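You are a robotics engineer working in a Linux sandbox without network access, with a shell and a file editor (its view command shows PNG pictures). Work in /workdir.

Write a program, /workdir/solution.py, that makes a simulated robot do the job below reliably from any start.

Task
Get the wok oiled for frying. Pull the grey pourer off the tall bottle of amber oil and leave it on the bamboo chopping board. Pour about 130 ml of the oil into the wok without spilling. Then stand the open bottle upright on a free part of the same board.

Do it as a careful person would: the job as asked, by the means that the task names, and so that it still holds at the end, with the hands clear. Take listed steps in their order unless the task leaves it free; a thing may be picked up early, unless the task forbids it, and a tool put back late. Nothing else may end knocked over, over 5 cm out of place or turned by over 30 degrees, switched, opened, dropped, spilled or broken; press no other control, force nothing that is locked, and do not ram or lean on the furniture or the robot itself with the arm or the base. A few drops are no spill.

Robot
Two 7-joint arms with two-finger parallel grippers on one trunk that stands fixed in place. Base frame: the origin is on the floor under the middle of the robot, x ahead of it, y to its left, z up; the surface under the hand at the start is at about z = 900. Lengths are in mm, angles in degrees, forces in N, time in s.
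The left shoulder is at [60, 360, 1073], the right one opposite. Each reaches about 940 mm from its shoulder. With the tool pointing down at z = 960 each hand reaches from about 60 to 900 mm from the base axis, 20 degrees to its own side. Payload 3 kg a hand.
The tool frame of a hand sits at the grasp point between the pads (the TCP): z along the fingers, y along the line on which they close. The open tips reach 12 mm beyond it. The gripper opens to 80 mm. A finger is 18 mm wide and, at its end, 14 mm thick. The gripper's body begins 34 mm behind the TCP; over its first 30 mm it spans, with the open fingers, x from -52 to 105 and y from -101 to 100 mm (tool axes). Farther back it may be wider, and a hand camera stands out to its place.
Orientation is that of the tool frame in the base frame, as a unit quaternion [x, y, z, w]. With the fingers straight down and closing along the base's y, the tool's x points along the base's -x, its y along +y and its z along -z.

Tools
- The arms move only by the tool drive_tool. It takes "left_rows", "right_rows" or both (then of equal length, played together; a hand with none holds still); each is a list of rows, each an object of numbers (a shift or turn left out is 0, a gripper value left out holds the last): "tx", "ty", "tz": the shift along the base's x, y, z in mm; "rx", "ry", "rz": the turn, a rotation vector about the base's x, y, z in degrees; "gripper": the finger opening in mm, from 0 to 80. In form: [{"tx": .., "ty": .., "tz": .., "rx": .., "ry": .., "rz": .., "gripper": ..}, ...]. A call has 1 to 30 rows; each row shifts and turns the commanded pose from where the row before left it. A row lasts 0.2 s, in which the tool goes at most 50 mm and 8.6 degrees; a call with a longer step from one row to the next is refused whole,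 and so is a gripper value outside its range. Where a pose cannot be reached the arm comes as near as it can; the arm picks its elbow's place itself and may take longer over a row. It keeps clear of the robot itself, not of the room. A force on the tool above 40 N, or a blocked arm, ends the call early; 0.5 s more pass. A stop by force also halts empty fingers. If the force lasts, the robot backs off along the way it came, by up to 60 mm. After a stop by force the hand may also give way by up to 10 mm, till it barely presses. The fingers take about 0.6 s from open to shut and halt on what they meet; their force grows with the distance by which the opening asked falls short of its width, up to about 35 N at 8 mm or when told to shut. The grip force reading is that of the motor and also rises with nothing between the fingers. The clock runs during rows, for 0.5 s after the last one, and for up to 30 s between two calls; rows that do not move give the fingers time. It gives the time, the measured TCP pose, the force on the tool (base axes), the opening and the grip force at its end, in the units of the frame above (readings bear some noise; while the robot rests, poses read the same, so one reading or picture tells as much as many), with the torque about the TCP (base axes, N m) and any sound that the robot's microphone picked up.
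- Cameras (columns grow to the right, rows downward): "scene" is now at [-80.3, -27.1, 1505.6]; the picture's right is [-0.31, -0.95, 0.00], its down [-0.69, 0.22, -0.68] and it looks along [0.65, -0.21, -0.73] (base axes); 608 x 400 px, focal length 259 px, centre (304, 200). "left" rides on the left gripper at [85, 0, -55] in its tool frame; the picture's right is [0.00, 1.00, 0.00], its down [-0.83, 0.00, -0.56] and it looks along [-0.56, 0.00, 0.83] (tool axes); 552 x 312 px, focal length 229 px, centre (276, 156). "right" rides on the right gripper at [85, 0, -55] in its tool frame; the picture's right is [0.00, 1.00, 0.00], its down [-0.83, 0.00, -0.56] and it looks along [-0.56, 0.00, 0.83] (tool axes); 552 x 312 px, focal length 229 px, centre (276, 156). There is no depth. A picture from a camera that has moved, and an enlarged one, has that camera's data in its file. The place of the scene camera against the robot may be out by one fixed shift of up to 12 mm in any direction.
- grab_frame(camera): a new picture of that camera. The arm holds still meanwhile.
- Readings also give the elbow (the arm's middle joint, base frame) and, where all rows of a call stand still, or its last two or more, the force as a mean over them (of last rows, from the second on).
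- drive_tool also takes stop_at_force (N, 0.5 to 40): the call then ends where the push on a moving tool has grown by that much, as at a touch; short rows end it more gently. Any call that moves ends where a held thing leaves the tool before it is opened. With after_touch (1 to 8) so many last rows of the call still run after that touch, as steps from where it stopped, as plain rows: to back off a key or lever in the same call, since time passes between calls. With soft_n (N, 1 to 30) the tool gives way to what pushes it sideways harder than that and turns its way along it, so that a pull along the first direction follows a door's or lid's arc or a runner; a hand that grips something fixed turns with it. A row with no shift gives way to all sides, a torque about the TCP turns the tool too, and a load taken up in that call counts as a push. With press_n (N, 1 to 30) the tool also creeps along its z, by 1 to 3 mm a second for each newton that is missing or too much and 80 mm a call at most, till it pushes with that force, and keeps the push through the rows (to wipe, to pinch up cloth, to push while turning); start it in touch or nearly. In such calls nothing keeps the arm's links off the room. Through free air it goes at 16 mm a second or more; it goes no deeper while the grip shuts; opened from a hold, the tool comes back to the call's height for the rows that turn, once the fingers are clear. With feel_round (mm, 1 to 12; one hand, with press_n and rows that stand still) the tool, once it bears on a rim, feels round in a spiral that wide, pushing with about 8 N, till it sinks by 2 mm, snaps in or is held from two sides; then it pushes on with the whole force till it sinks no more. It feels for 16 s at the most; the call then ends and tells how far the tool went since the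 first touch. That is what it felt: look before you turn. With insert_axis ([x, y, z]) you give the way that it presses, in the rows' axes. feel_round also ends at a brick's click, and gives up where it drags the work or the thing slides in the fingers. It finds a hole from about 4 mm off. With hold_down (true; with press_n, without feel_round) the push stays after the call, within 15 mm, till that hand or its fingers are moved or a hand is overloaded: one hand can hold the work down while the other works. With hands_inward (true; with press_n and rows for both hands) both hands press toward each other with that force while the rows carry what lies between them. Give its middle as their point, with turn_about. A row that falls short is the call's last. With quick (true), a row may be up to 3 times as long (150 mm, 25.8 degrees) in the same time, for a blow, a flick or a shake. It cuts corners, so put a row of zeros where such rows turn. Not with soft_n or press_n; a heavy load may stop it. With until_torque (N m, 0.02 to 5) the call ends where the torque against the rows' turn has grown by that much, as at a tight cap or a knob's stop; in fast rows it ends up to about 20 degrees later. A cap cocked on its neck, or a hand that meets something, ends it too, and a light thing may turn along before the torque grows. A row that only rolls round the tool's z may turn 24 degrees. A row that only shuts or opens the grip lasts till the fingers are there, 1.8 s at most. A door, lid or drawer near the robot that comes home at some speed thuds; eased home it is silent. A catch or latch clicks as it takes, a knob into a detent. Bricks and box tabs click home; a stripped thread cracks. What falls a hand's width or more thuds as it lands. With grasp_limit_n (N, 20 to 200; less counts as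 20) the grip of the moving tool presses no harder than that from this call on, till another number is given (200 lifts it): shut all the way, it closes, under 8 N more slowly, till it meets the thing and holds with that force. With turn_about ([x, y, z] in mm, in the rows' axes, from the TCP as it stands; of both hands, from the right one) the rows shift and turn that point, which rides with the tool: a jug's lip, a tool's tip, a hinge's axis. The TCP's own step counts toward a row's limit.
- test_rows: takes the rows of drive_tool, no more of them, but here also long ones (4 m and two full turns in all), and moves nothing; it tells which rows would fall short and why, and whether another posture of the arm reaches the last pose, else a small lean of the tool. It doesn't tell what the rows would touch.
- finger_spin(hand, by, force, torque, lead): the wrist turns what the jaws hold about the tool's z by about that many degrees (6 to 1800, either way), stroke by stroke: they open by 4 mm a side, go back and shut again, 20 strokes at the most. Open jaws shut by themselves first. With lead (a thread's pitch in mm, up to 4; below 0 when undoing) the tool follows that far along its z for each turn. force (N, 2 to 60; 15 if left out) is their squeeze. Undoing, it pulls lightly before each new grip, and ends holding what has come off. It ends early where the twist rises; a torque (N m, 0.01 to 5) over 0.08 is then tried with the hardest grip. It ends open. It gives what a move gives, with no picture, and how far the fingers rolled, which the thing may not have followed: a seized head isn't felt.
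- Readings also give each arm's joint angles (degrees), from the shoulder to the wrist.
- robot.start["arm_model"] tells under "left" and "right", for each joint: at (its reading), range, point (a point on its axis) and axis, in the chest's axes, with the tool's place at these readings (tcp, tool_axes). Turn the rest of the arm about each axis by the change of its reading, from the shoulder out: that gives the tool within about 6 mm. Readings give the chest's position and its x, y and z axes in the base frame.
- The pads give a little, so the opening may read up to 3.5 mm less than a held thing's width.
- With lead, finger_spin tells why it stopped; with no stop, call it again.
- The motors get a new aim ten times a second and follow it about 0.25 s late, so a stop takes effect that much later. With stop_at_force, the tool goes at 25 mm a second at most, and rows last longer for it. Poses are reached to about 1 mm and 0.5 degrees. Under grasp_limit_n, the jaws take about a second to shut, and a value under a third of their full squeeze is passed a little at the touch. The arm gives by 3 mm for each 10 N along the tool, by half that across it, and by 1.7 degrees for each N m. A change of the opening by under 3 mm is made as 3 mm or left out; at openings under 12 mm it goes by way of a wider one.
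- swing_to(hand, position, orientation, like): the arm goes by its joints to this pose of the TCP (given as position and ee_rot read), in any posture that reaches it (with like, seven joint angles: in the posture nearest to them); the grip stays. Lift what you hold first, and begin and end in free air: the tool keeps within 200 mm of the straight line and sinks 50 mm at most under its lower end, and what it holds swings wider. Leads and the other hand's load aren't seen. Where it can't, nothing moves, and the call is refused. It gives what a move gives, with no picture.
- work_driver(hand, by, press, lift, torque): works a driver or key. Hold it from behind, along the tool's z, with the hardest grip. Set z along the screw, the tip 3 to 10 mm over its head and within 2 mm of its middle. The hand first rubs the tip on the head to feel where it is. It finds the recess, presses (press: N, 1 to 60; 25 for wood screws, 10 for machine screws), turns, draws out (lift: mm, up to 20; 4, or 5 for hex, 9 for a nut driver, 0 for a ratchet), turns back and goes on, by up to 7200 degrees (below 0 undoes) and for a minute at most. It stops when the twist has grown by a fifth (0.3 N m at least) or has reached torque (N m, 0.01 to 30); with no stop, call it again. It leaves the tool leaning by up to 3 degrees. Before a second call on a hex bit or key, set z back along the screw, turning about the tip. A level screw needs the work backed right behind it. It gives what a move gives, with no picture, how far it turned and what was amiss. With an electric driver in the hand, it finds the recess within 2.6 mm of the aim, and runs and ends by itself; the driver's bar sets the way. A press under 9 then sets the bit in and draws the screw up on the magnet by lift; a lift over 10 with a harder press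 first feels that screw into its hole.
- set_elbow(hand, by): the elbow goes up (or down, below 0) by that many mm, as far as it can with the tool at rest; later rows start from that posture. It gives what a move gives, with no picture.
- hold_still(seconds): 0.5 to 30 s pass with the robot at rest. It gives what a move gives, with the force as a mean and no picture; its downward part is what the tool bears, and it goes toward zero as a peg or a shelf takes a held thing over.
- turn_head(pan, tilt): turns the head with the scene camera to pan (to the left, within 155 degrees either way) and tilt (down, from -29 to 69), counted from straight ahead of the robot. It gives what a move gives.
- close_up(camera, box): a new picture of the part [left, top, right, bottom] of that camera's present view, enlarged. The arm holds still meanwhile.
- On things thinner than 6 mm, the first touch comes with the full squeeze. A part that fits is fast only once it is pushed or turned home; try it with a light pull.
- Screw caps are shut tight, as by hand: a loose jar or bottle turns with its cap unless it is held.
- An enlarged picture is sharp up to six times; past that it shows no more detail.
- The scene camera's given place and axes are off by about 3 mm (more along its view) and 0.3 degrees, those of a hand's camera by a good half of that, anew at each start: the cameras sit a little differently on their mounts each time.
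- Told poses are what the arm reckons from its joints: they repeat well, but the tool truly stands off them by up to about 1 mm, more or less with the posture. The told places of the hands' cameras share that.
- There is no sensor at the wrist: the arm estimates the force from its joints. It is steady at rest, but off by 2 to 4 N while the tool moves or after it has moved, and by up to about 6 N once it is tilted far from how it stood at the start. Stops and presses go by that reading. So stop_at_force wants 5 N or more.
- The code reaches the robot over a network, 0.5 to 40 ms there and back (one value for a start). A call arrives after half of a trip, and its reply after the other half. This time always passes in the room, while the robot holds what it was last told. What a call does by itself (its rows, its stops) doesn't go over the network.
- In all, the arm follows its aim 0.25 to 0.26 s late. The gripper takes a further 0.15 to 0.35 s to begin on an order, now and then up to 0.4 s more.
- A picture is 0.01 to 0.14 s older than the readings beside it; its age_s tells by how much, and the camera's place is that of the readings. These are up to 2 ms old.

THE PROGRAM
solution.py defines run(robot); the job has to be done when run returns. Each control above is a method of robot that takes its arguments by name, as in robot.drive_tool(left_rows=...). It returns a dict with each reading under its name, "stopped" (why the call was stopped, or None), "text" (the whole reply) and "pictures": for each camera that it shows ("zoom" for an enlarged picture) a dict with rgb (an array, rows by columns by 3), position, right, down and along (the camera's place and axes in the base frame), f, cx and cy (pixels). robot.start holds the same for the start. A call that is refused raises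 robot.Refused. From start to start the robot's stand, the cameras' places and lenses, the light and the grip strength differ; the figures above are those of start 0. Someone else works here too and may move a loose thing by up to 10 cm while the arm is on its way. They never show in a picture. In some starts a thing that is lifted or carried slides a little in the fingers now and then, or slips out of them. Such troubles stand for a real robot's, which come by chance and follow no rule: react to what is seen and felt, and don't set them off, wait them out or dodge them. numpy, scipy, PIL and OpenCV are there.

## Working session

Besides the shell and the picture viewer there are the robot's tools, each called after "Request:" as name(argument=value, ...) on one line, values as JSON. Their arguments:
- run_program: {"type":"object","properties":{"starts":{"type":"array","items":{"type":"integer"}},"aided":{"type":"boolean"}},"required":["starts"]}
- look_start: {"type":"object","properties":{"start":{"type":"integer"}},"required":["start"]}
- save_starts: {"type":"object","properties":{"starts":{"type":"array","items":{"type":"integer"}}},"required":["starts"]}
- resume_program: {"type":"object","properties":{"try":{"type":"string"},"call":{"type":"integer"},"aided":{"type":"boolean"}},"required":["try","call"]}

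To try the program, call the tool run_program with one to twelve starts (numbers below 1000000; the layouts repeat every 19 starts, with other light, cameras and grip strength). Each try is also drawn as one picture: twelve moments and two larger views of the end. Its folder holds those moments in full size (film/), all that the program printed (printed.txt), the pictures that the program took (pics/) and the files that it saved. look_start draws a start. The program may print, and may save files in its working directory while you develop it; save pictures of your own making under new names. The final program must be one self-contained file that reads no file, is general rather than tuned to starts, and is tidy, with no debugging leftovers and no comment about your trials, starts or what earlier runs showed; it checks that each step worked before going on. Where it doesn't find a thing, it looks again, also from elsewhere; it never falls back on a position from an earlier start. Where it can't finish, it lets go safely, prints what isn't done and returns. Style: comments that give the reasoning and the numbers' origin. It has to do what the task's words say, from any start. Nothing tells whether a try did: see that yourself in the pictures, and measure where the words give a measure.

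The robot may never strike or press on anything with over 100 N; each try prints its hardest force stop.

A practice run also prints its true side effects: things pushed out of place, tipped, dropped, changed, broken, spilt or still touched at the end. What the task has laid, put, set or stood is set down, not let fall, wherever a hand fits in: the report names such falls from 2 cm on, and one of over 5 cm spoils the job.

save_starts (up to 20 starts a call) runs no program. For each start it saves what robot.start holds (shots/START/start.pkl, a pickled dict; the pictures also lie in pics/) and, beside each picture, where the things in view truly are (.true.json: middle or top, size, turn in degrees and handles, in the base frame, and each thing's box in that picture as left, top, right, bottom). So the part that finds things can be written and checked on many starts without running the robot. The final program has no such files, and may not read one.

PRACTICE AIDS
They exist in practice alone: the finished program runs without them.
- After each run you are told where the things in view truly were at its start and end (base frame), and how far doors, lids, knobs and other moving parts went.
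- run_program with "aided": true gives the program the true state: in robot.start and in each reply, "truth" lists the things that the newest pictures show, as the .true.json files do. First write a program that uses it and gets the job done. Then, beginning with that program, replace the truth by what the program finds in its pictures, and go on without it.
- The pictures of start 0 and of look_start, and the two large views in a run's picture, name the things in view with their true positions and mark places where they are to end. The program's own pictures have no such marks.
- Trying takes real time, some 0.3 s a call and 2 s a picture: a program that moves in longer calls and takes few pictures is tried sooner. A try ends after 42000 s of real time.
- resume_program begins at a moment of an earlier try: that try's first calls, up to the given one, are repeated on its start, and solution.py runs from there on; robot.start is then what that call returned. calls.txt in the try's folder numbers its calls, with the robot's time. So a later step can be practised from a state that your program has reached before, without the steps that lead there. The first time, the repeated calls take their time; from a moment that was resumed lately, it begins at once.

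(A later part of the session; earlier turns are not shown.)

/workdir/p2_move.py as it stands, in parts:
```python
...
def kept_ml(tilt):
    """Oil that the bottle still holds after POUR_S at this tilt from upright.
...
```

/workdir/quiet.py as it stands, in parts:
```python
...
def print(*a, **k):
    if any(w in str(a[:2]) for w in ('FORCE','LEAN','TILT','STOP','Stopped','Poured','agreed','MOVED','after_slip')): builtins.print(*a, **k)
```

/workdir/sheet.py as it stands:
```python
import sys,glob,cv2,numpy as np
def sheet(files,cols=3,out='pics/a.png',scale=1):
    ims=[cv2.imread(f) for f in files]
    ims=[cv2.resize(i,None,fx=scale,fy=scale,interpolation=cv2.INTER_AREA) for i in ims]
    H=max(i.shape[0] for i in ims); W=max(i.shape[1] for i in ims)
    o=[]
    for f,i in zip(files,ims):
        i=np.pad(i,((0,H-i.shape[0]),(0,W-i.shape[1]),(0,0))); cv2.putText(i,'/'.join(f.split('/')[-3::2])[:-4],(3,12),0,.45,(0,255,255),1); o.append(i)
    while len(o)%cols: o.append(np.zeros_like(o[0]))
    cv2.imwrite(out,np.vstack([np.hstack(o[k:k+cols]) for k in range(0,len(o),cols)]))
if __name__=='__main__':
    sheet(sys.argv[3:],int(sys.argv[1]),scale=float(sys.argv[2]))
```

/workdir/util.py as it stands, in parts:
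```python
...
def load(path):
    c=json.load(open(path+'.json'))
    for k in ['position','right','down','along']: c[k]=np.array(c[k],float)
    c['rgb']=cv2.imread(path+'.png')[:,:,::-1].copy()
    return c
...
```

```bash
cd /workdir && cat p3_job.py; cat dev.py quiet.py mk.sh
```

```text
# ---------------------------------------------------------------- the job

# Headings of the level hands. They keep the forearms 100 mm or more from the wok and the chest.
FETCH_YAW, HOLD_YAW, POUR_YAW = -55.0, 15.0, -25.0
# Arm postures (joint angles) with the elbow high, and room in the last joint for the pouring roll.
LEFT_LEVEL, LEFT_DOWN = [16, 53, 14, 66, 118, 33, 42], [20, -16, -20, 116, -6, 79, -88]
RIGHT_LEVEL = [42, -10, 16, 135, -112, 50, -50]
GRIP_H = 105.0          # high on the straight wall, so that the hand's body clears the counter
CARRY_H = 75.0          # the foot's height when carried: over the dish, the timer and the board
POUR_H = 260.0          # rolled on edge, the hand is 200 mm tall and passes 23 mm over the rim
# Looking poses on the way to a standing bottle: distance before its axis, height over its foot,
# and how far it may be from where it was expected without a second look from the same pose.
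APPROACH = ((230.0, 300.0, 60.0), (110.0, 220.0, 25.0), (58.0, 108.0, 9.0))
HEAD_VIEWS = ((0, 32), (20, 42), (-25, 42))     # pan, tilt


class Job:
    def __init__(self, robot):
        self.robot = robot
        self.readings = dict(robot.start)
        self.left, self.right = (Hand(robot, self.readings, name) for name in ("left", "right"))
        self.counter_z = COUNTER_Z
        self.ring_heights = []      # the counter's height as each close look at the ring gave it
        self.foot = None            # where the bottle last stood
        self.station = None         # free spot of the counter that both hands reach
        self.board = self.wok = self.pourer = self.level = None
        self.todo = ["pull the pourer off", "leave the pourer on the board",
                     "pour the oil", "stand the bottle on the board"]

    # ------------------------------------------------------------ finding

    def head_views(self, angles=HEAD_VIEWS):
        for pan, tilt in angles:
            self.readings.update(self.robot.turn_head(pan=pan, tilt=tilt))
            yield View(self.robot.grab_frame(camera="scene")["pictures"]["scene"])

    def search(self, what, find, views):
        for view in views:
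            found = find(view)
            if found is not None:
                return found
        raise Stuck(f"I can't find {what}")

    def all_views(self):
        yield from self.head_views()
        yield self.left.look()
        yield self.right.look()

    def survey(self):
        # Both hands go before their shoulders, out of the head's view. They sink first: the wrist
        # tops the fingers by some 300 mm, and the cooker hood hangs 720 mm over the counter.
        for hand, side in ((self.left, 1), (self.right, -1)):
            hand.go(at_height(hand.position, self.counter_z + 365))
            hand.go(np.array([390.0, side * 350.0, self.counter_z + 365]))
        first = [next(self.head_views())]

        def views():
            yield from first
            yield from self.all_views()

        self.board = self.search("the board", lambda v: find_board(v, self.counter_z), views())
        self.wok = self.search("the wok", lambda v: find_wok(v, self.counter_z), views())
        self.foot = self.search("the bottle", lambda v: find_bottle(v, self.counter_z), views())
        self.choose_station(views())

    def choose_station(self, views):
        """Just before the board's near right corner: both hands reach it, clear of the wok."""
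        wish = np.maximum(self.board.corners.min(0) + [-65, 30], [485, 30])
        self.station = self.search("a free spot on the counter",
                                   lambda v: free_counter(v, self.counter_z, wish), views)

    def locate_bottle(self, hand, fine):
        """The standing bottle's foot by its ring, from the hand's present pose, or None."""
        view = hand.look()
        ring = find_ring(view, self.foot + RING_TOP * UP, 130.0)
        if ring is None and not fine:   # from afar, the ring is too small to find without a hint
            rough = find_bottle(view, self.foot[2], self.foot)
            ring = None if rough is None else find_ring(view, rough + RING_TOP * UP, 40.0)
        if ring is None:
            return None
        if fine:
            return ring - RING_TOP * UP
        # From above, the ring's known height tells its distance better than its width does.
        sight = ring - view.position
        ring = view.position + sight * (self.foot[2] + RING_TOP - view.position[2]) / sight[2]
        return ring - RING_TOP * UP

    def line_up(self, hand, yaw, first_stage):
        """Bring the open hand before the bottle, looking anew at each stage: it may have been moved."""
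        stage = first_stage
        for _ in range(12):
            back, height, leeway = APPROACH[stage]
            last = stage == len(APPROACH) - 1
            hand.go(self.foot - back * heading(yaw) + height * UP, level_hand(yaw))
            foot = self.locate_bottle(hand, last)
            if foot is None and stage == first_stage:
                foot = self.search("the bottle", lambda v: find_bottle(v, self.foot[2], self.foot),
                                   self.head_views())
                leeway = -1.0
            steady = foot is not None and np.linalg.norm(foot - self.foot) <= leeway
            if last and not steady:     # rise before going sideways: the fingers are beside the glass
                hand.go(hand.position - 40 * heading(yaw) + 110 * UP)
            if foot is not None:
                self.foot = at_height(foot, self.foot[2])
            if steady and last:
                return foot
            stage = stage + 1 if steady else max(first_stage, stage - 1)
        raise Stuck("I can't line the hand up with the bottle")

    # ------------------------------------------------------------ handling the bottle

    def take_bottle(self, hand, yaw, first_stage):
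        """Grip the standing bottle."""
        for _ in range(4):
            self.line_up(hand, yaw, first_stage)
            if self.close_on_bottle(hand, yaw):
                return
        raise Stuck("I can't grip the bottle")

    def close_on_bottle(self, hand, yaw):
        if hand.move(self.foot + GRIP_H * UP, step=12) is None:
            hand.grip(0)
            if hand.holds(BODY_R):
                return True
        self.release_bottle(hand, yaw)
        return False

    def release_bottle(self, hand, yaw):
        hand.grip(80)
        hand.move(hand.position - APPROACH[-1][0] * heading(yaw) + 3 * UP, step=15)

    def carry(self, hand, waypoints):
        """Move the held bottle through (position, yaw) pairs; False as soon as it is lost."""
        for position, yaw in waypoints:
            stopped = hand.move(position, level_hand(yaw), step=22)
            if not hand.holds(BODY_R):
                return False
            if stopped:
                raise Stuck(f"the {hand.name} hand was stopped with the bottle: {stopped}")
        return True

    def stand_bottle(self, hand, yaw, spot):
        """Set the held bottle down on `spot` and let go; False if it was lost on the way."""
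        height = max(hand.position[2], self.counter_z + CARRY_H + GRIP_H)
        # The bottle may have slid down in the fingers, so the feeling starts 25 mm early.
        way = [at_height(hand.position, height), at_height(spot, height), spot + (GRIP_H + 25) * UP]
        if not self.carry(hand, [(p, yaw) for p in way if np.linalg.norm(p - hand.position) > 5]):
            return False
        touched = hand.touch_down(spot[2] + GRIP_H - 20)
        if not hand.holds(BODY_R):
            return False
        if not touched:
            raise Stuck("the bottle finds no footing")
        self.foot = at_height(hand.position, spot[2])
        self.release_bottle(hand, yaw)
        return True

    def after_slip(self, hand, yaw):
        """The bottle has left the fingers: get clear of it, and expect it under the hand."""
        self.foot = at_height(hand.position, self.foot[2])
        self.release_bottle(hand, yaw)
        hand.go(at_height(hand.position - 50 * heading(yaw), max(hand.position[2], self.foot[2] + 220)))

    def fetch_bottle(self):
        """The left hand brings the bottle to the station."""
        back, height, _ = APPROACH[0]
        self.left.swing(self.foot - back * heading(FETCH_YAW) + height * UP, level_hand(FETCH_YAW), LEFT_LEVEL)
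        for _ in range(4):
            self.take_bottle(self.left, FETCH_YAW, 0)
            if self.stand_bottle(self.left, FETCH_YAW, self.station):
                break
            self.after_slip(self.left, FETCH_YAW)
        else:
            raise Stuck("the bottle keeps slipping")
        # Up and to the left: straight back, the wrist would come too near its shoulder.
        self.left.go(self.foot - 70 * heading(FETCH_YAW) + 200 * UP)
        self.left.go(self.foot + [70, 230, 360], level_hand(-40))
        self.left.swing(self.left_rest(), down_hand(-90), LEFT_DOWN)
        self.right.swing(self.foot - 130 * heading(HOLD_YAW) + 320 * UP, level_hand(HOLD_YAW), RIGHT_LEVEL)

    def left_rest(self):
        """Out of the right hand's way, fingers above the pourer's top."""
        return at_height(self.station + [0, 280, 0], self.counter_z + 330)

    def read_level(self):
        """Oil level of the free-standing bottle. The right hand waits before it and tells its place."""
        self.line_up(self.right, HOLD_YAW, 1)
        profiles = []
        # From 30 degrees above or more, plain counter lies behind the glass instead of the hob.
        for offset in ([30, 200, 250], [0, 170, 195], [-30, 200, 215], [50, 200, 170]):
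            self.left.go(self.foot + offset, down_hand(-90, 30))
            profiles.append(level_profile(self.left.zoom(self.left.look(), self.foot + 62 * UP, 72), self.foot))
            level = agreed_level(profiles)
            if level is not None:
                break
        self.left.go(self.left_rest(), down_hand(-90))
        return level

    # ------------------------------------------------------------ the pourer

    def pull_pourer(self):
        """The right hand holds the bottle on the counter; the left pinches the disc and pulls."""
        tips = MOUTH_H + 2.5    # under this the fingers would pinch the neck too; the disc ends 4 mm higher
        for _ in range(5):
            ring = find_ring(self.right.look(), self.right.position + (RING_TOP - GRIP_H) * UP, 25.0)
            if ring is None:
                raise Stuck("I can't see the neck of the held bottle")
            axis = unit(ring - self.right.position)
            grasp = at_height(ring + (MOUTH_H - RING_TOP) * axis, self.counter_z + tips + 12)
            self.left.go(at_height(grasp, self.counter_z + 310), down_hand(-90))
            self.left.grip(56)
            self.left.go(grasp + 30 * UP, step=20)
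            if self.left.move(grasp, step=5, stop_at_force=8) is None:
                self.left.grip(0)
                if self.left.holds(POURER_R):
                    # A push fit comes off under 25 N; more means that the neck is pinched too.
                    jammed = self.left.move(grasp + 20 * UP, step=2, stop_at_force=33)
                    if self.left.holds(POURER_R) and not jammed:
                        self.left.move(grasp + 50 * UP, step=15)
                        if self.left.holds(POURER_R):
                            return
                    tips += 1.5 if self.left.holds(POURER_R) else -1.0
                else:
                    tips -= 2.0
            self.left.grip(56)
            self.left.go(at_height(self.left.position, self.counter_z + 310), step=20)
        raise Stuck("the pourer does not come off")

    def look_at_board(self):
        """The board as it is now, from the left hand above it."""
        def views():
            for shift in ([-100, 170], [-180, 230]):
                self.left.go(np.r_[self.board.middle + shift, self.counter_z + 310], down_hand(-90))
                yield self.left.look()
            yield from self.head_views()

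        self.board = self.search("the board", lambda v: find_board(v, self.counter_z), views())

    def lay_pourer(self):
        """Stand the pourer on the board's left part; the right part is kept for the bottle."""
        self.look_at_board()
        spots = self.board.free_spots(40, 60, self.board.middle + [0, 170])
        if not spots:
            raise Stuck("the board has no room for the pourer")
        spot = spots[0]
        for height in (spot[2] + 150, spot[2] + 28):
            self.left.move(at_height(spot, height))
            if not self.left.holds(POURER_R):
                raise Stuck("the pourer slipped out")
        if not self.left.touch_down(spot[2] + 4):
            raise Stuck("the pourer finds no footing")
        self.pourer = at_height(self.left.position, spot[2])
        self.left.grip(56)
        self.left.go(self.pourer + 110 * UP, step=20)
        self.left.go(self.left_rest())

    def remove_pourer(self):
        self.level = self.read_level()
        if self.level is None:
            raise Stuck("I can't see the oil level")
        self.take_bottle(self.right, HOLD_YAW, 2)
        self.pull_pourer()
        self.todo.remove("pull the pourer off")
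        self.lay_pourer()
        self.todo.remove("leave the pourer on the board")

    # ------------------------------------------------------------ pouring

    def bring_to_wok(self):
        """Carry the held bottle to the wok's left side; False if it slipped out."""
        height = self.counter_z + POUR_H
        if not self.carry(self.right, [(at_height(self.right.position, height), HOLD_YAW)]):
            return False
        back = 0.0
        for _ in range(5):
            # The mouth lies 121 mm from the grip and the oil leaves it in a short arc.
            place = at_height(self.wok + 135 * heading(POUR_YAW + 90), height)
            if not self.carry(self.right, [(place - back * heading(POUR_YAW), POUR_YAW)]):
                return False
            wok = find_wok_past_bottle(self.right.look(), self.wok)
            if wok is None:
                back += 40.0
            elif back or np.linalg.norm(wok - self.wok) > 25:
                self.wok, back = wok, 0.0
            else:
                return True
        raise Stuck("I can't see the wok beside the bottle")

    def tip_bottle(self, tilt):
        """Roll the wrist till the bottle is `tilt` from upright, wait for the oil, and roll back."""
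        place, upright = self.right.position, level_hand(POUR_YAW)
        dip = np.radians(DIP)       # the roll axis is not quite level
        roll = np.degrees(np.arccos((np.cos(np.radians(tilt)) - np.sin(dip) ** 2) / np.cos(dip) ** 2))
        for angle, rate in ((roll - 20, 6.0), (roll - 2, 2.0), (roll, 1.0)):    # slowly as the oil nears the neck
            self.right.go(place, upright * Rotation.from_euler("z", angle, degrees=True), turn=rate)
        self.readings.update(self.robot.hold_still(seconds=POUR_S))
        self.right.go(place, upright, turn=8.0)

    def pour(self):
        full = oil_ml(self.level)
        goal = aim = full - WANTED_ML
        for _ in range(4):
            tilt = tilt_to_keep(aim)
            for _ in range(4):
                if self.bring_to_wok():
                    break
                self.after_slip(self.right, HOLD_YAW)
                self.take_bottle(self.right, HOLD_YAW, 1)
            else:
                raise Stuck("the bottle keeps slipping")
            self.tip_bottle(tilt)
            if not self.stand_bottle(self.right, HOLD_YAW, self.station):
                self.after_slip(self.right, HOLD_YAW)
            level = self.read_level()
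            if level is None:
                raise Stuck("I can't see how much was poured")
            self.level = level
            if oil_ml(level) - goal < 10:
                print(f"Poured about {full - oil_ml(level):.0f} ml.")
                self.todo.remove("pour the oil")
                return
            aim -= min(oil_ml(level) - goal, 25)
            self.take_bottle(self.right, HOLD_YAW, 2)
        raise Stuck("too little oil comes out")

    def shelve_bottle(self):
        """The right hand stands the bottle on the board's near right part."""
        self.look_at_board()
        self.left.go(self.left_rest() + [0, 100, 0])
        spots = self.board.free_spots(45, 70, self.board.middle + [-110, -170], self.pourer)
        if not spots:
            raise Stuck("the board has no room for the bottle")
        for _ in range(4):
            self.take_bottle(self.right, HOLD_YAW, 2)
            if self.stand_bottle(self.right, HOLD_YAW, spots[0]):
                break
            self.after_slip(self.right, HOLD_YAW)
        else:
            raise Stuck("the bottle keeps slipping")
        if self.locate_bottle(self.right, True) is None:
            raise Stuck("the bottle is not standing")
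        self.right.go(self.right.position - 50 * heading(HOLD_YAW) + 150 * UP)
        self.todo.remove("stand the bottle on the board")


def run(robot):
    job = Job(robot)
    try:
        job.survey()
        job.fetch_bottle()
        job.remove_pourer()
        job.pour()
        job.shelve_bottle()
    except (Stuck, robot.Refused) as trouble:
        print(f"Stopped: {trouble}. Not done: {', '.join(job.todo)}.")


# ======== DEV LOGGING (not in the final program)
_run = run
np.set_printoptions(precision=1, suppress=True, linewidth=200)
def run(robot):
    import sys, traceback
    T = {}; clock = [0.0]
    def note(r):
        if 'time_s' in r: clock[0] = r['time_s']
        for t in r.get('truth', []) or []:
            o = T.get(t['name'])
            if o and t['name'] not in ('oil bottle', 'oil pourer', 'pourer lid') and sum(u['name'] == t['name'] for u in r['truth']) == 1 and not any(w in t['name'] for w in ('carrot', 'slice', 'garlic', 'bean', 'piece')) and np.linalg.norm(np.subtract(o['centre'], t['centre'])) > 4:
                print('  MOVED', t['name'], o['centre'], t['centre'])
            T[t['name']] = t
    note(robot.start)
    class Proxy:
        start = robot.start; Refused = robot.Refused
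        def __getattr__(self, n):
            f = getattr(robot, n)
            def g(**k):
                r = f(**k); note(r)
                if n == 'hold_still' and k['seconds'] > 5: print('  TILT', round(np.degrees(np.arccos(Rotation.from_quat(r['right_ee_rot']).apply([np.cos(np.radians(5)), 0, -np.sin(np.radians(5))])[2])), 2))
                if r.get('stopped') and 'as much as was asked' not in r['stopped']: print('  STOP', clock[0], r['stopped'][:150])
                for l in r['text'].split('\n'):
                    if 'heard' in l: print('  ', clock[0], l)
                return r
            return g
    def brief(x):
        if isinstance(x, Hand): return x.name
        if isinstance(x, Board): return f'board{x.middle}'
        if isinstance(x, (View, Job)): return ''
        if isinstance(x, float): return f'{x:.1f}'
        if isinstance(x, list): return '[..]'
        return str(x)
    def wrap(owner, n, extra=None):
        f = owner[n] if isinstance(owner, dict) else getattr(owner, n)
        def g(*a, **k):
            r = f(*a, **k)
            print(f'{clock[0]:.0f}', n, *[brief(x) for x in a], '->', brief(r), extra(a, r) if extra else '')
            return r
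        if isinstance(owner, dict): owner[n] = g
        else: setattr(owner, n, g)
    def tb(a, r):
        t = T.get('oil bottle'); return '' if t is None else f"T{t['centre']} {t['tilt']} {t['yaw']}"
    def lv(a, r):
        h, s = LEVELS, a[0][-1]; b = np.argmax(s); k = np.argmax(s * (np.abs(h - h[b]) > 5))
        return f'best {h[b]} {s[b]:.3f} rival {h[k]} {s[k]:.3f}'
    G = globals()
    if not G.get('_wrapped'):
        G['_wrapped'] = True
        for n, e in (('agreed_level', lv), ('find_wok_past_bottle', None), ('find_wok', None), ('find_board', None), ('free_counter', None), ('tilt_to_keep', None)): wrap(G, n, e)
        wrap(Job, 'locate_bottle', tb)
        wrap(Hand, 'touch_down', lambda a, r: f'{a[0].position} {a[0].opening}')
        wrap(Hand, 'grip', lambda a, r: f'{a[0].position} {a[0].opening}')
        wrap(Job, 'after_slip')
    try: _run(Proxy())
    except Exception: traceback.print_exc(file=sys.stdout)
    print('end', clock[0])
import builtins
def print(*a, **k):
    if any(w in str(a[:2]) for w in ('FORCE','LEAN','TILT','STOP','Stopped','Poured','agreed','MOVED','after_slip')): builtins.print(*a, **k)
#!/bin/bash
cd /workdir
if [ "$1" = final ]; then cat p1_see.py p2_move.py p3_job.py > solution.py; else cat p1_see.py p2_move.py p3_job.py dev.py > solution.py; fi
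python3 -c "import solution"
```

```bash
cd /workdir && ls runs | tail -30 && ls runs/012_start9 && cat runs/012_start9/printed.txt | head -40 && cat shots/0/pics/000_scene.true.json | head -c 3500
```

```text
002_start0
003_start0
004_start0
005_start0
006_start0
007_start1
007_start2
007_start3
007_start4
007_start5
007_start6
008_start0
008_start1
009_start0
009_start2
009_start3
009_start4
009_start7
009_start8
010_start0
011_start3
011_start7
011_start8
011_start9
012_start10
012_start11
012_start12
012_start13
012_start9
calls.txt
film
film.png
pics
printed.txt
solution.py
44 agreed_level [..] -> None best 72.5 0.148 rival 60.25 0.018
45 agreed_level [..] -> 72.5 best 72.75 0.147 rival 117.5 0.067
FORCE 96.35 21.1 [-3.7, -3.5, -3.4, -3.3, -3.1, -3.0, -3.0, -3.0, -2.8, -2.8, -2.7, -2.8, -2.7, -2.7, -2.8, -2.7, -2.8, -2.5, -2.8, -2.6, -2.7, -2.7, -2.6, -2.6, -2.6, -2.7, -2.6, -2.7, -2.7, -2.7, -2.5]
126 agreed_level [..] -> None best 22.0 0.086 rival 107.0 0.012
126 agreed_level [..] -> 21.8 best 21.25 0.100 rival 117.25 0.072
Poured about 139 ml.
{"time_s": 0.0, "things": [{"name": "oil bottle", "centre": [840.0, -50.0, 1013.0], "size": [64.0, 63.0, 226.0], "yaw": -90.0, "tilt": 0, "foot_top_z": [900.0, 1126.0], "box": [220, 85, 244, 146]}, {"name": "wok", "centre": [490.0, -421.0, 1016.0], "size": [562.0, 320.0, 136.0], "yaw": -148.0, "tilt": 0, "foot_top_z": [948.0, 1084.0], "handles": [[318.0, -528.0, 1058.0]], "box": [292, 111, 471, 181]}, {"name": "bamboo chopping board", "centre": [780.0, 260.0, 909.0], "size": [460.0, 340.0, 18.0], "yaw": -90.0, "tilt": 0, "foot_top_z": [900.0, 918.0], "box": [61, 128, 221, 214]}, {"name": "pourer lid", "centre": [840.0, -55.0, 1156.0], "handles": [[840.0, -36.0, 1154.0]], "moves": "turns", "axis": [1.0, 0.0, 0.0], "pivot":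 [840.0, -60.0, 1153.0], "now": -0.0, "shut_open": [0.0, 75.0]}, {"name": "oil pourer", "centre": [840.0, -50.0, 1140.0], "size": [28.0, 28.0, 26.0], "yaw": -90.0, "tilt": 0, "foot_top_z": [1127.0, 1153.0], "box": [219, 76, 228, 86]}, {"name": "dial", "centre": [660.0, -115.0, 948.0], "moves": "turns", "axis": [0.0, 0.0, -1.0], "pivot": [660.0, -115.0, 939.0], "now": 0.0, "shut_open": [0.0, 355.0], "box": [251, 148, 269, 164]}, {"name": "kitchen timer", "centre": [660.0, -115.0, 917.0], "size": [62.0, 62.0, 34.0], "yaw": -90.0, "tilt": 0, "foot_top_z": [900.0, 934.0], "box": [252, 160, 270, 171]}, {"name": "bottle cap", "centre": [880.0, -135.0, 1053.0], "size": [31.0, 31.0, 16.0], "yaw": -100.0, "tilt": 0, "foot_top_z": [1045.0, 1061.0], "box": [246, 93, 255, 101]}]}
```

View /workdir/start0/pics/000_scene.png

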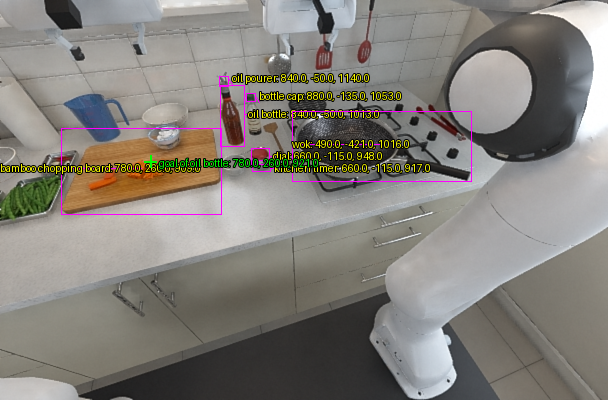

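```bash
cd /workdir && ./mk.sh final && cat > t_fit.py <<'E'
import numpy as np, solution as S
D=[(94.61,30.8),(95.59,26.25),(96.16,22.0),(96.35,21.8),(96.92,19.0),(97.21,19.2),(97.23,19.2),(98.41,17.0),(98.8,16.0),(98.92,15.75)]
k=np.pi*29.5**2/1000
for fh in (3.0,3.3,3.5,3.7,4.0,4.3):
    S.FLOW_HEAD=fh
    e=[S.kept_ml(t)/k+3-l for t,l in D]
    print(fh,np.round(e,1),round(np.mean(e),2),round(np.std(e),2))
S.FLOW_HEAD=3.5
for t in np.arange(86,112,2.): print(t, round(S.kept_ml(t),1), round(S.kept_ml(t)/k+3,1))
E
python3 t_fit.py; grep -h "agreed\|TILT\|FORCE" runs/012*/printed.txt runs/011*/printed.txt runs/009*/printed.txt | cut -c1-110
```

```text
3.0 [-2.9 -2.3 -0.3 -0.8  0.2 -0.8 -0.9 -1.4 -1.1 -1.1] -1.14 0.86
3.3 [-2.  -1.5  0.6  0.1  1.  -0.  -0.1 -0.7 -0.4 -0.4] -0.34 0.83
3.5 [-1.3 -0.9  1.1  0.6  1.5  0.5  0.4 -0.2  0.1  0.1] 0.21 0.82
3.7 [-0.7 -0.3  1.7  1.2  2.1  1.   1.   0.4  0.6  0.6] 0.76 0.81
4.0 [0.2 0.6 2.6 2.1 2.9 1.9 1.8 1.1 1.4 1.4] 1.6 0.79
4.3 [1.2 1.5 3.5 2.9 3.8 2.7 2.6 1.9 2.2 2.2] 2.45 0.78
86.0 229.9 87.1
88.0 183.2 70.0
90.0 137.1 53.1
92.0 105.2 41.5
94.0 79.6 32.1
96.0 56.7 23.8
98.0 40.2 17.7
100.0 30.6 14.2
102.0 24.4 11.9
104.0 20.2 10.4
106.0 17.3 9.3
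108.0 15.3 8.6
110.0 14.0 8.1
48 agreed_level [..] -> None best 69.75 0.152 rival 57.75 0.012
49 agreed_level [..] -> 69.2 best 69.5 0.128 rival 117.5 0.036
FORCE 97.21 21.6 [-2.5, -2.1, -1.9, -1.8, -1.6, -1.6, -1.5, -1.6, -1.5, -1.4, -1.5, -1.4, -1.5, -1.4, -1.4, -1
135 agreed_level [..] -> None best 19.0 0.054 rival 81.75 0.012
136 agreed_level [..] -> 19.2 best 19.5 0.107 rival 117.5 0.063
45 agreed_level [..] -> None best 79.25 0.137 rival 64.75 0.016
46 agreed_level [..] -> 79.8 best 80.25 0.178 rival 117.75 0.046
FORCE 94.61 21.7 [-4.0, -4.3, -3.9, -3.8, -3.9, -3.7, -3.7, -3.8, -3.7, -3.6, -3.6, -3.6, -3.4, -3.7, -3.4, -3
127 agreed_level [..] -> None best 30.5 0.152 rival 86.0 0.015
128 agreed_level [..] -> 30.8 best 30.75 0.134 rival 117.5 0.056
58 agreed_level [..] -> None best 70.5 0.137 rival 99.0 0.034
59 agreed_level [..] -> 70.2 best 70.0 0.130 rival 117.75 0.046
FORCE 97.23 21.4 [-3.8, -3.8, -3.6, -3.5, -3.3, -3.3, -3.2, -3.2, -3.2, -3.2, -3.1, -3.2, -3.1, -3.1, -3.1, -3
145 agreed_level [..] -> None best 21.0 0.040 rival 78.5 0.018
146 agreed_level [..] -> None best 18.75 0.078 rival 117.5 0.053
148 agreed_level [..] -> 19.2 best 19.25 0.075 rival 117.5 0.023
46 agreed_level [..] -> None best 66.75 0.185 rival 57.5 0.017
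48 agreed_level [..] -> 66.2 best 66.5 0.151 rival 117.75 0.046
FORCE 98.8 22.2 [-4.1, -2.7, -2.4, -2.3, -2.2, -2.1, -2.0, -2.0, -2.0, -1.9, -2.0, -1.9, -1.9, -1.9, -1.9, -1.
131 agreed_level [..] -> None best 16.25 0.155 rival 21.5 0.029
132 agreed_level [..] -> 16.0 best 15.75 0.165 rival 117.5 0.038
44 agreed_level [..] -> None best 72.5 0.148 rival 60.25 0.018
45 agreed_level [..] -> 72.5 best 72.75 0.147 rival 117.5 0.067
FORCE 96.35 21.1 [-3.7, -3.5, -3.4, -3.3, -3.1, -3.0, -3.0, -3.0, -2.8, -2.8, -2.7, -2.8, -2.7, -2.7, -2.8, -2
126 agreed_level [..] -> None best 22.0 0.086 rival 107.0 0.012
126 agreed_level [..] -> 21.8 best 21.25 0.100 rival 117.25 0.072
46 agreed_level [..] -> None best 66.0 0.192 rival 60.25 0.013
47 agreed_level [..] -> 65.5 best 65.25 0.166 rival 117.5 0.054
  TILT 98.76
219 agreed_level [..] -> None best 17.0 0.087 rival 22.25 0.018
220 agreed_level [..] -> 16.5 best 15.75 0.155 rival 117.5 0.044
45 agreed_level [..] -> None best 65.0 0.201 rival 57.75 0.011
46 agreed_level [..] -> 65.2 best 65.25 0.165 rival 117.5 0.033
  TILT 99.22
210 agreed_level [..] -> None best 13.0 0.112 rival 18.25 0.093
211 agreed_level [..] -> 13.0 best 12.5 0.172 rival 117.5 0.035
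44 agreed_level [..] -> None best 66.0 0.202 rival 96.5 0.028
45 agreed_level [..] -> 66.0 best 66.0 0.178 rival 117.5 0.043
  TILT 98.82
213 agreed_level [..] -> None best 16.75 0.207 rival 22.0 0.019
214 agreed_level [..] -> 15.8 best 16.0 0.156 rival 117.5 0.034
46 agreed_level [..] -> None best 76.5 0.173 rival 104.75 0.009
47 agreed_level [..] -> 75.8 best 75.5 0.159 rival 117.5 0.032
  TILT 95.59
133 agreed_level [..] -> None best 27.5 0.077 rival 83.0 0.009
134 agreed_level [..] -> 27.8 best 27.25 0.090 rival 117.75 0.026
42 agreed_level [..] -> None best 69.75 0.142 rival 59.75 0.018
43 agreed_level [..] -> 70.0 best 70.0 0.120 rival 117.5 0.048
  TILT 96.92
138 agreed_level [..] -> None best 21.25 0.084 rival 88.25 0.012
139 agreed_level [..] -> 21.0 best 20.5 0.088 rival 117.5 0.053
42 agreed_level [..] -> None best 66.0 0.198 rival 60.75 0.010
43 agreed_level [..] -> 65.8 best 65.75 0.157 rival 117.5 0.053
  TILT 98.41
129 agreed_level [..] -> None best 17.25 0.064 rival 86.25 0.016
130 agreed_level [..] -> 17.2 best 16.75 0.083 rival 117.5 0.058
42 agreed_level [..] -> None best 73.75 0.185 rival 102.5 0.016
43 agreed_level [..] -> 74.0 best 74.25 0.177 rival 117.75 0.042
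  TILT 96.16
128 agreed_level [..] -> None best 21.75 0.058 rival 87.5 0.012
129 agreed_level [..] -> 21.8 best 21.5 0.106 rival 117.5 0.046
42 agreed_level [..] -> None best 65.75 0.193 rival 58.25 0.012
44 agreed_level [..] -> 65.5 best 65.5 0.158 rival 117.5 0.042
  TILT 98.92
127 agreed_level [..] -> None best 15.25 0.119 rival 10.0 0.029
128 agreed_level [..] -> 13.0 best 12.25 0.089 rival 117.5 0.034
```

View /workdir/runs/012_start9/film.png

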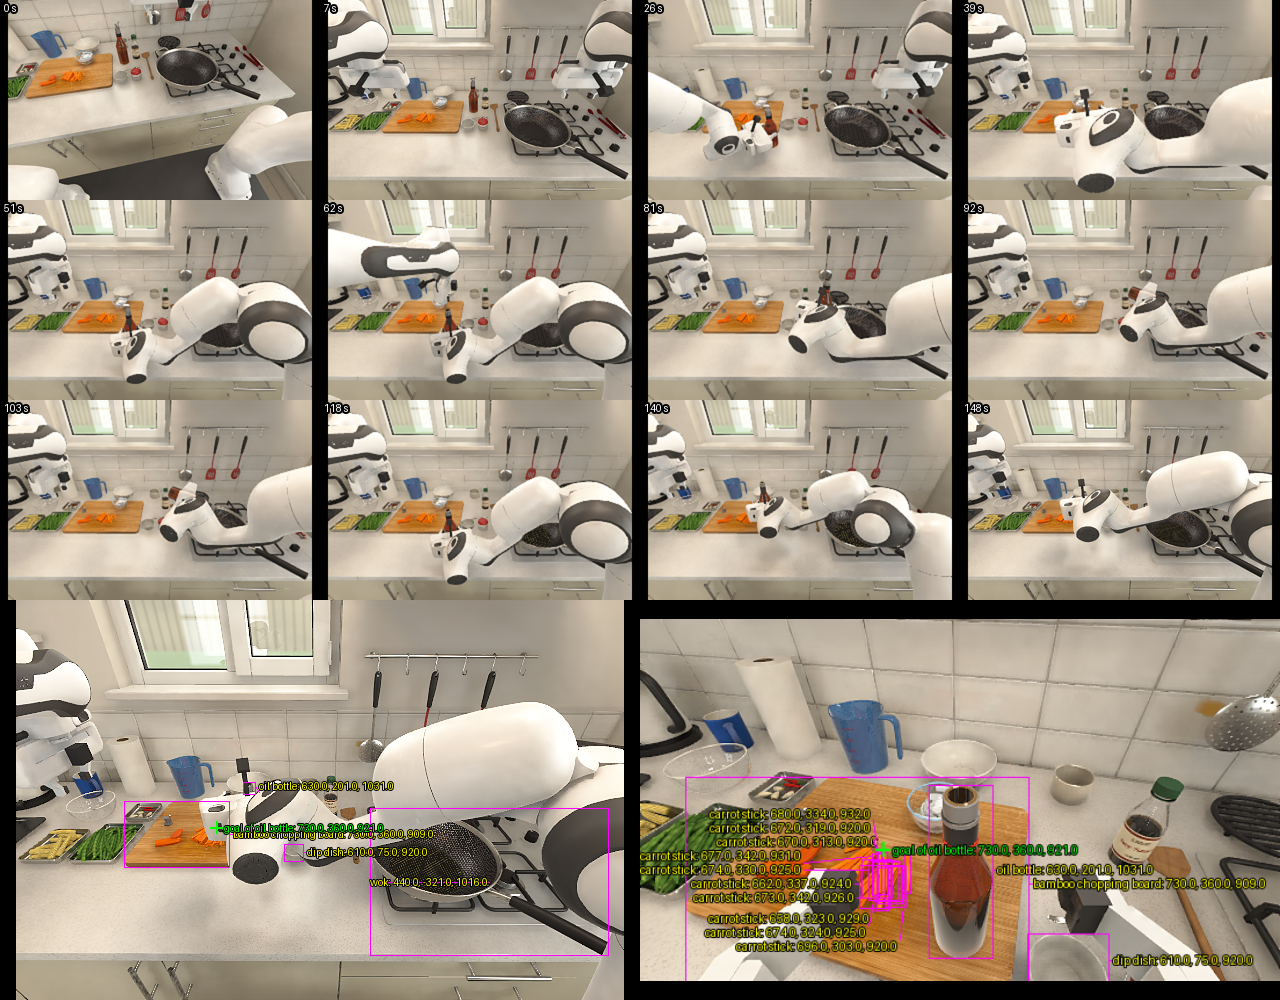

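```bash
cd /workdir && ls runs/012_start9/pics | tr '\n' ' '; cut -c1-120 runs/012_start9/calls.txt | head -130
```

```text
000_left.json 000_left.png 000_right.json 000_right.png 000_scene.json 000_scene.png 007_scene.json 007_scene.png 010_left.json 010_left.png 013_left.json 013_left.png 015_left.json 015_left.png 033_right.json 033_right.png 035_right.json 035_right.png 037_left.json 037_left.png 038_zoom.json 038_zoom.png 041_left.json 041_left.png 042_zoom.json 042_zoom.png 045_right.json 045_right.png 049_right.json 049_right.png 060_left.json 060_left.png 072_right.json 072_right.png 074_right.json 074_right.png 120_right.json 120_right.png 122_right.json 122_right.png 125_left.json 125_left.png 126_zoom.json 126_zoom.png 128_left.json 128_left.png 129_zoom.json 129_zoom.png 132_left.json 132_left.png 136_right.json 136_right.png 146_right.json 146_right.png 1 1.3 s drive_tool
2 2.8 s drive_tool
3 3.9 s drive_tool
4 5.8 s drive_tool
5 7.0 s turn_head
6 7.0 s grab_frame
7 10.6 s swing_to
8 11.3 s drive_tool
9 11.3 s grab_frame
10 12.7 s drive_tool
11 12.7 s grab_frame
12 14.2 s drive_tool
13 14.2 s grab_frame
14 15.9 s drive_tool
15 17.4 s drive_tool
16 18.7 s drive_tool
17 22.2 s drive_tool
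18 23.3 s drive_tool
19 25.9 s drive_tool
20 27.2 s drive_tool
21 28.6 s drive_tool
22 29.7 s drive_tool
23 31.8 s drive_tool
24 36.1 s swing_to
25 39.0 s swing_to
26 40.1 s drive_tool
27 40.1 s grab_frame
28 41.6 s drive_tool
29 41.6 s grab_frame
30 43.5 s drive_tool
31 43.5 s grab_frame
32 43.5 s close_up
33 44.6 s drive_tool
34 44.7 s grab_frame
35 44.7 s close_up
36 46.4 s drive_tool
37 47.1 s drive_tool
38 47.1 s grab_frame
39 48.8 s drive_tool
40 50.5 s drive_tool
41 50.5 s grab_frame
42 52.7 s drive_tool
43 54.2 s drive_tool
44 55.1 s drive_tool
45 56.8 s drive_tool
46 58.3 s drive_tool
47 60.8 s drive_tool
48 61.9 s drive_tool
49 64.8 s drive_tool
50 64.8 s grab_frame
51 66.6 s drive_tool
52 67.9 s drive_tool
53 70.0 s drive_tool
54 71.5 s drive_tool
55 73.0 s drive_tool
56 75.5 s drive_tool
57 77.7 s drive_tool
58 80.8 s drive_tool
59 80.8 s grab_frame
60 81.9 s drive_tool
61 81.9 s grab_frame
62 85.3 s drive_tool
63 86.2 s drive_tool
64 86.9 s drive_tool
65 87.6 s drive_tool
66 88.3 s drive_tool
67 89.0 s drive_tool
68 89.7 s drive_tool
69 90.4 s drive_tool
70 91.1 s drive_tool
71 91.8 s drive_tool
72 92.5 s drive_tool
73 93.2 s drive_tool
74 93.9 s drive_tool
75 94.6 s drive_tool
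76 95.3 s drive_tool
77 96.0 s drive_tool
78 96.7 s drive_tool
79 97.4 s drive_tool
80 98.1 s drive_tool
81 98.8 s drive_tool
82 99.5 s drive_tool
83 100.3 s drive_tool
84 101.0 s drive_tool
85 101.7 s drive_tool
86 102.4 s drive_tool
87 103.1 s drive_tool
88 103.8 s drive_tool
89 104.5 s drive_tool
90 105.2 s drive_tool
91 105.9 s drive_tool
92 106.6 s drive_tool
93 107.3 s drive_tool
94 110.5 s drive_tool
95 114.0 s drive_tool
96 115.7 s drive_tool
97 118.3 s drive_tool
98 119.6 s drive_tool
99 120.9 s drive_tool
100 122.2 s drive_tool
101 122.2 s grab_frame
102 123.7 s drive_tool
103 123.7 s grab_frame
104 125.5 s drive_tool
105 125.5 s grab_frame
106 125.5 s close_up
107 126.4 s drive_tool
108 126.5 s grab_frame
109 126.5 s close_up
110 128.2 s drive_tool
111 129.9 s drive_tool
112 129.9 s grab_frame
113 132.2 s drive_tool
114 132.9 s drive_tool
115 132.9 s grab_frame
116 134.7 s drive_tool
117 136.7 s drive_tool
118 138.0 s drive_tool
119 140.1 s drive_tool
120 141.0 s drive_tool
121 143.9 s drive_tool
122 145.2 s drive_tool
123 146.7 s drive_tool
124 146.7 s grab_frame
125 148.4 s drive_tool
```

```bash
cd /workdir && grep -n "after_slip\|left the tool\|STOP" runs/*/printed.txt | cut -c1-190; ls runs/012_start9/pics/060_left.png
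```

```text
runs/004_start0/printed.txt:4:STOP stopped in row 4 (right hand): the force on the tool changed by as much as was asked; the commanded pose now lies on the row's line, as far along as the to
runs/005_start0/printed.txt:3:STOP stopped in row 8 (left hand): the force on the tool changed by as much as was asked; the commanded pose now lies on the row's line, as far along as the too
runs/007_start1/printed.txt:5:STOP stopped in row 7 (right hand): the force on the tool changed by as much as was asked; the commanded pose now lies on the row's line, as far along as the to
runs/007_start1/printed.txt:13:STOP stopped in row 7 (left hand): the force on the tool changed by as much as was asked; the commanded pose now lies on the row's line, as far along as the to
runs/007_start1/printed.txt:23:STOP stopped in row 10 (right hand): the force on the tool changed by as much as was asked; the commanded pose now lies on the row's line, as far along as the 
runs/007_start1/printed.txt:25:STOP stopped in row 7 (right hand): the force on the tool changed by as much as was asked; the commanded pose now lies on the row's line, as far along as the t
runs/007_start2/printed.txt:2:STOP stopped in row 4 (right hand): the arm was blocked; the commanded pose is now the measured one
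runs/007_start2/printed.txt:3:STOP stopped in row 1 (right hand): the arm was blocked; the commanded pose is now the measured one
runs/007_start2/printed.txt:4:STOP stopped in row 4 (right hand): the arm was blocked; the commanded pose is now the measured one
runs/007_start3/printed.txt:5:STOP stopped in row 7 (right hand): the force on the tool changed by as much as was asked; the commanded pose now lies on the row's line, as far along as the to
runs/007_start3/printed.txt:13:STOP stopped in row 8 (left hand): the force on the tool changed by as much as was asked; the commanded pose now lies on the row's line, as far along as the to
runs/007_start3/printed.txt:20:STOP stopped in row 9 (right hand): the force on the tool changed by as much as was asked; the commanded pose now lies on the row's line, as far along as the t
runs/007_start3/printed.txt:22:STOP stopped in row 8 (right hand): the force on the tool changed by as much as was asked; the commanded pose now lies on the row's line, as far along as the t
runs/007_start4/printed.txt:5:STOP stopped in row 6 (right hand): the force on the tool changed by as much as was asked; the commanded pose now lies on the row's line, as far along as the to
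runs/007_start4/printed.txt:13:STOP stopped in row 8 (left hand): the force on the tool changed by as much as was asked; the commanded pose now lies on the row's line, as far along as the to
runs/007_start4/printed.txt:28:STOP stopped in row 6 (right hand): the force on the tool changed by as much as was asked; the commanded pose now lies on the row's line, as far along as the t
runs/007_start4/printed.txt:30:STOP stopped in row 6 (right hand): the force on the tool changed by as much as was asked; the commanded pose now lies on the row's line, as far along as the t
runs/007_start5/printed.txt:5:STOP stopped in row 7 (right hand): the force on the tool changed by as much as was asked; the commanded pose now lies on the row's line, as far along as the to
runs/007_start5/printed.txt:13:STOP stopped in row 8 (left hand): the force on the tool changed by as much as was asked; the commanded pose now lies on the row's line, as far along as the to
runs/007_start5/printed.txt:26:STOP stopped in row 9 (right hand): the force on the tool changed by as much as was asked; the commanded pose now lies on the row's line, as far along as the t
runs/007_start5/printed.txt:28:STOP stopped in row 8 (right hand): the force on the tool changed by as much as was asked; the commanded pose now lies on the row's line, as far along as the t
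runs/007_start6/printed.txt:2:STOP stopped in row 4 (right hand): the force on the tool passed its limit at 40 N (the readings are from after the stop); the commanded pose is now the measure
runs/007_start6/printed.txt:3:STOP stopped in row 1 (right hand): the arm was blocked (forearm on something outside); the commanded pose is now the measured one
runs/007_start6/printed.txt:4:STOP stopped in row 5 (right hand): the arm was blocked (forearm on something outside); the commanded pose is now the measured one
runs/008_start0/printed.txt:65:  STOP 16.9 stopped in row 4 (left hand): the held thing left the tool; the commanded pose is now the measured one
runs/008_start0/printed.txt:79:21 after_slip  left -55.0 -> None 
runs/008_start1/printed.txt:838:  STOP 136.4 stopped in row 5 (right hand): the held thing left the tool; the commanded pose is now the measured one
runs/008_start1/printed.txt:870:140 after_slip  right 15.0 -> None 
runs/009_start2/printed.txt:23:  STOP 76.1 stopped in row 8 (right hand): the held thing left the tool; the commanded pose is now the measured one
runs/009_start2/printed.txt:25:80 after_slip  right 15.0 -> None 
runs/009_start8/printed.txt:1:  STOP 3.2 stopped in row 3 (right hand): the force on the tool passed its limit at 40 N (the readings are from after the stop); the commanded pose is now the m
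runs/012_start12/printed.txt:1:  STOP 18.4 stopped in row 4 (left hand): the held thing left the tool; the commanded pose is now the measured one
runs/012_start12/printed.txt:2:22 after_slip  left -55.0 -> None 
runs/012_start9/pics/060_left.png
```

```bash
cd /workdir && python3 sheet.py 2 1.3 runs/012_start9/pics/049_right.png runs/012_start9/pics/060_left.png runs/012_start9/pics/132_left.png runs/012_start9/pics/122_right.png
```

```text
(no output)
```

View /workdir/pics/a.png

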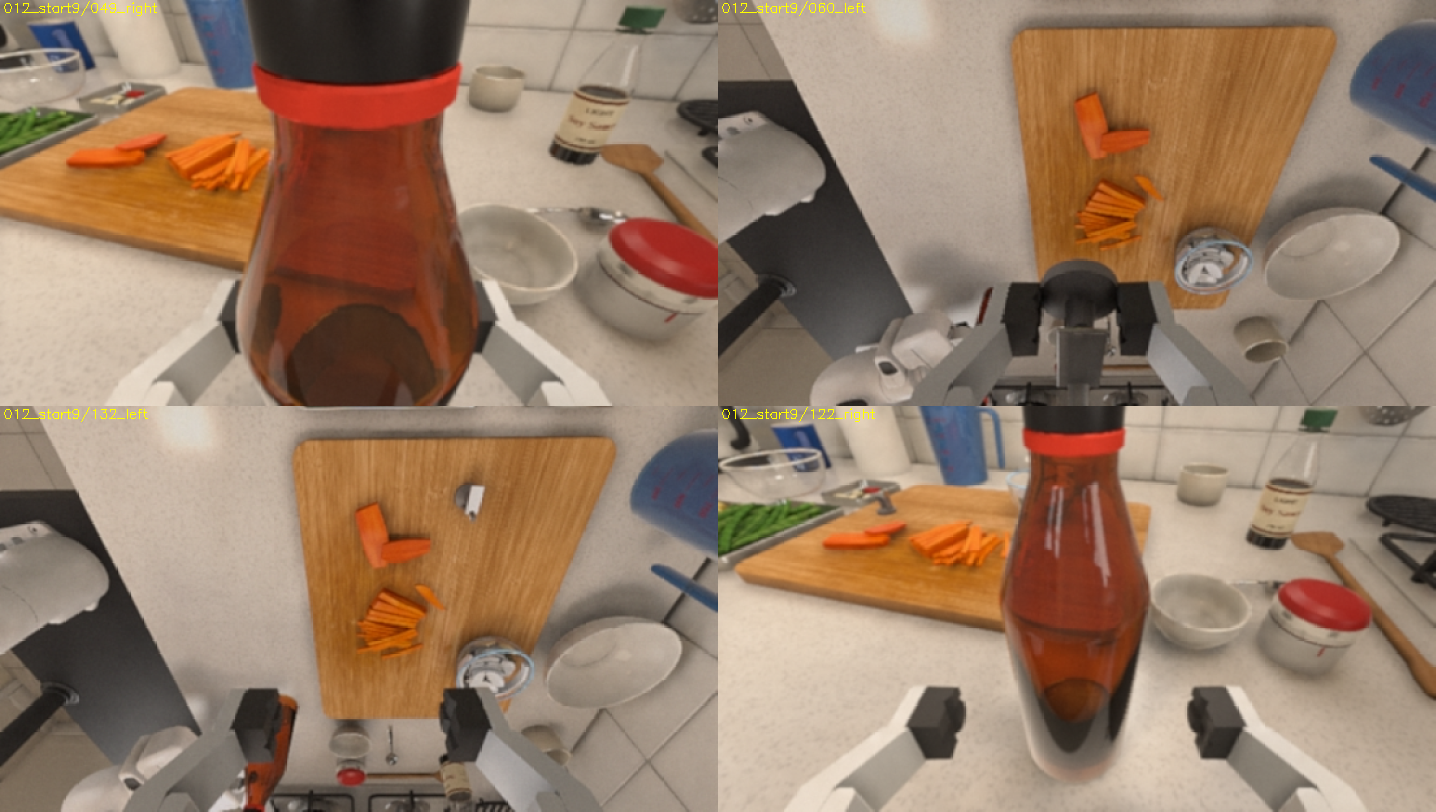

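```bash
cd /workdir && python3 - <<'E'
import json,glob,pickle,numpy as np
for s in range(19):
    T={}
    for f in glob.glob(f'shots/{s}/pics/*.true.json'):
        for t in json.load(open(f))['things']: T[t['name']]=t
    st=pickle.load(open(f'shots/{s}/start.pkl','rb'))
    g=lambda n:(T[n]['centre'][:2],T[n]['yaw'],T[n]['foot_top_z'][0]) if n in T else None
    print(s,g('oil bottle'),g('wok'),g('bamboo chopping board'),np.round(st['left_position']),np.round(st['right_position']))
E
```

```text
0 ([840.0, -50.0], -90.0, 900.0) ([490.0, -421.0], -148.0, 948.0) ([780.0, 260.0], -90.0, 900.0) [ 468.  125. 1354.] [ 558. -254. 1299.]
1 ([790.0, 50.0], -90.0, 900.0) ([440.0, -321.0], -148.0, 948.0) ([730.0, 360.0], -90.0, 900.0) [ 528.  324. 1347.] [ 465. -139. 1330.]
2 ([840.0, 50.0], -90.0, 900.0) ([490.0, -321.0], -148.0, 948.0) ([780.0, 360.0], -90.0, 900.0) [ 542.  220. 1300.] [ 459. -156. 1311.]
3 ([790.0, 0.0], -90.0, 900.0) ([440.0, -371.0], -148.0, 948.0) ([730.0, 310.0], -90.0, 900.0) [ 562.  217. 1291.] [ 367. -184. 1335.]
4 ([840.0, -50.0], -90.0, 900.0) ([490.0, -421.0], -148.0, 948.0) ([780.0, 260.0], -90.0, 900.0) [ 445.  195. 1353.] [ 608. -302. 1277.]
5 ([790.0, 50.0], -90.0, 900.0) ([440.0, -321.0], -148.0, 948.0) ([730.0, 360.0], -90.0, 900.0) [ 444.  272. 1369.] [ 446. -190. 1331.]
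6 ([840.0, 50.0], -90.0, 900.0) ([490.0, -321.0], -148.0, 948.0) ([780.0, 360.0], -90.0, 900.0) [ 489.  227. 1318.] [ 312. -125. 1344.]
7 ([790.0, 0.0], -90.0, 900.0) ([440.0, -371.0], -148.0, 948.0) ([730.0, 310.0], -90.0, 900.0) [ 596.  257. 1274.] [ 302. -146. 1339.]
8 ([840.0, -50.0], -90.0, 900.0) ([490.0, -421.0], -148.0, 948.0) ([780.0, 260.0], -90.0, 900.0) [ 442.  200. 1314.] [ 447. -188. 1353.]
9 ([790.0, 50.0], -90.0, 900.0) ([440.0, -321.0], -148.0, 948.0) ([730.0, 360.0], -90.0, 900.0) [ 495.  242. 1372.] [ 312. -126. 1347.]
10 ([840.0, 50.0], -90.0, 900.0) ([490.0, -321.0], -148.0, 948.0) ([780.0, 360.0], -90.0, 900.0) [ 546.  302. 1371.] [ 548. -212. 1266.]
11 ([790.0, 0.0], -90.0, 900.0) ([440.0, -371.0], -148.0, 948.0) ([730.0, 310.0], -90.0, 900.0) [ 480.  248. 1347.] [ 295. -161. 1355.]
12 ([790.0, 50.0], -90.0, 900.0) ([440.0, -321.0], -148.0, 948.0) ([730.0, 360.0], -90.0, 900.0) [ 573.  229. 1309.] [ 548. -216. 1299.]
13 ([840.0, 50.0], -90.0, 900.0) ([490.0, -321.0], -148.0, 948.0) ([780.0, 360.0], -90.0, 900.0) [ 480.  184. 1334.] [ 494. -186. 1322.]
14 ([790.0, 0.0], -90.0, 900.0) ([440.0, -371.0], -148.0, 948.0) ([730.0, 310.0], -90.0, 900.0) [ 605.  254. 1306.] [ 564. -311. 1305.]
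15 ([840.0, 50.0], -90.0, 900.0) ([490.0, -321.0], -148.0, 948.0) ([780.0, 360.0], -90.0, 900.0) [ 503.  279. 1316.] [ 311. -126. 1359.]
16 ([790.0, 0.0], -90.0, 900.0) ([440.0, -371.0], -148.0, 948.0) ([730.0, 310.0], -90.0, 900.0) [ 458.  160. 1312.] [ 462. -148. 1325.]
17 ([790.0, 0.0], -90.0, 900.0) ([440.0, -371.0], -148.0, 948.0) ([730.0, 310.0], -90.0, 900.0) [ 451.  180. 1353.] [ 313. -122. 1369.]
18 ([790.0, 0.0], -90.0, 900.0) ([440.0, -371.0], -148.0, 948.0) ([730.0, 310.0], -90.0, 900.0) [ 504.  168. 1352.] [ 553. -207. 1322.]
```

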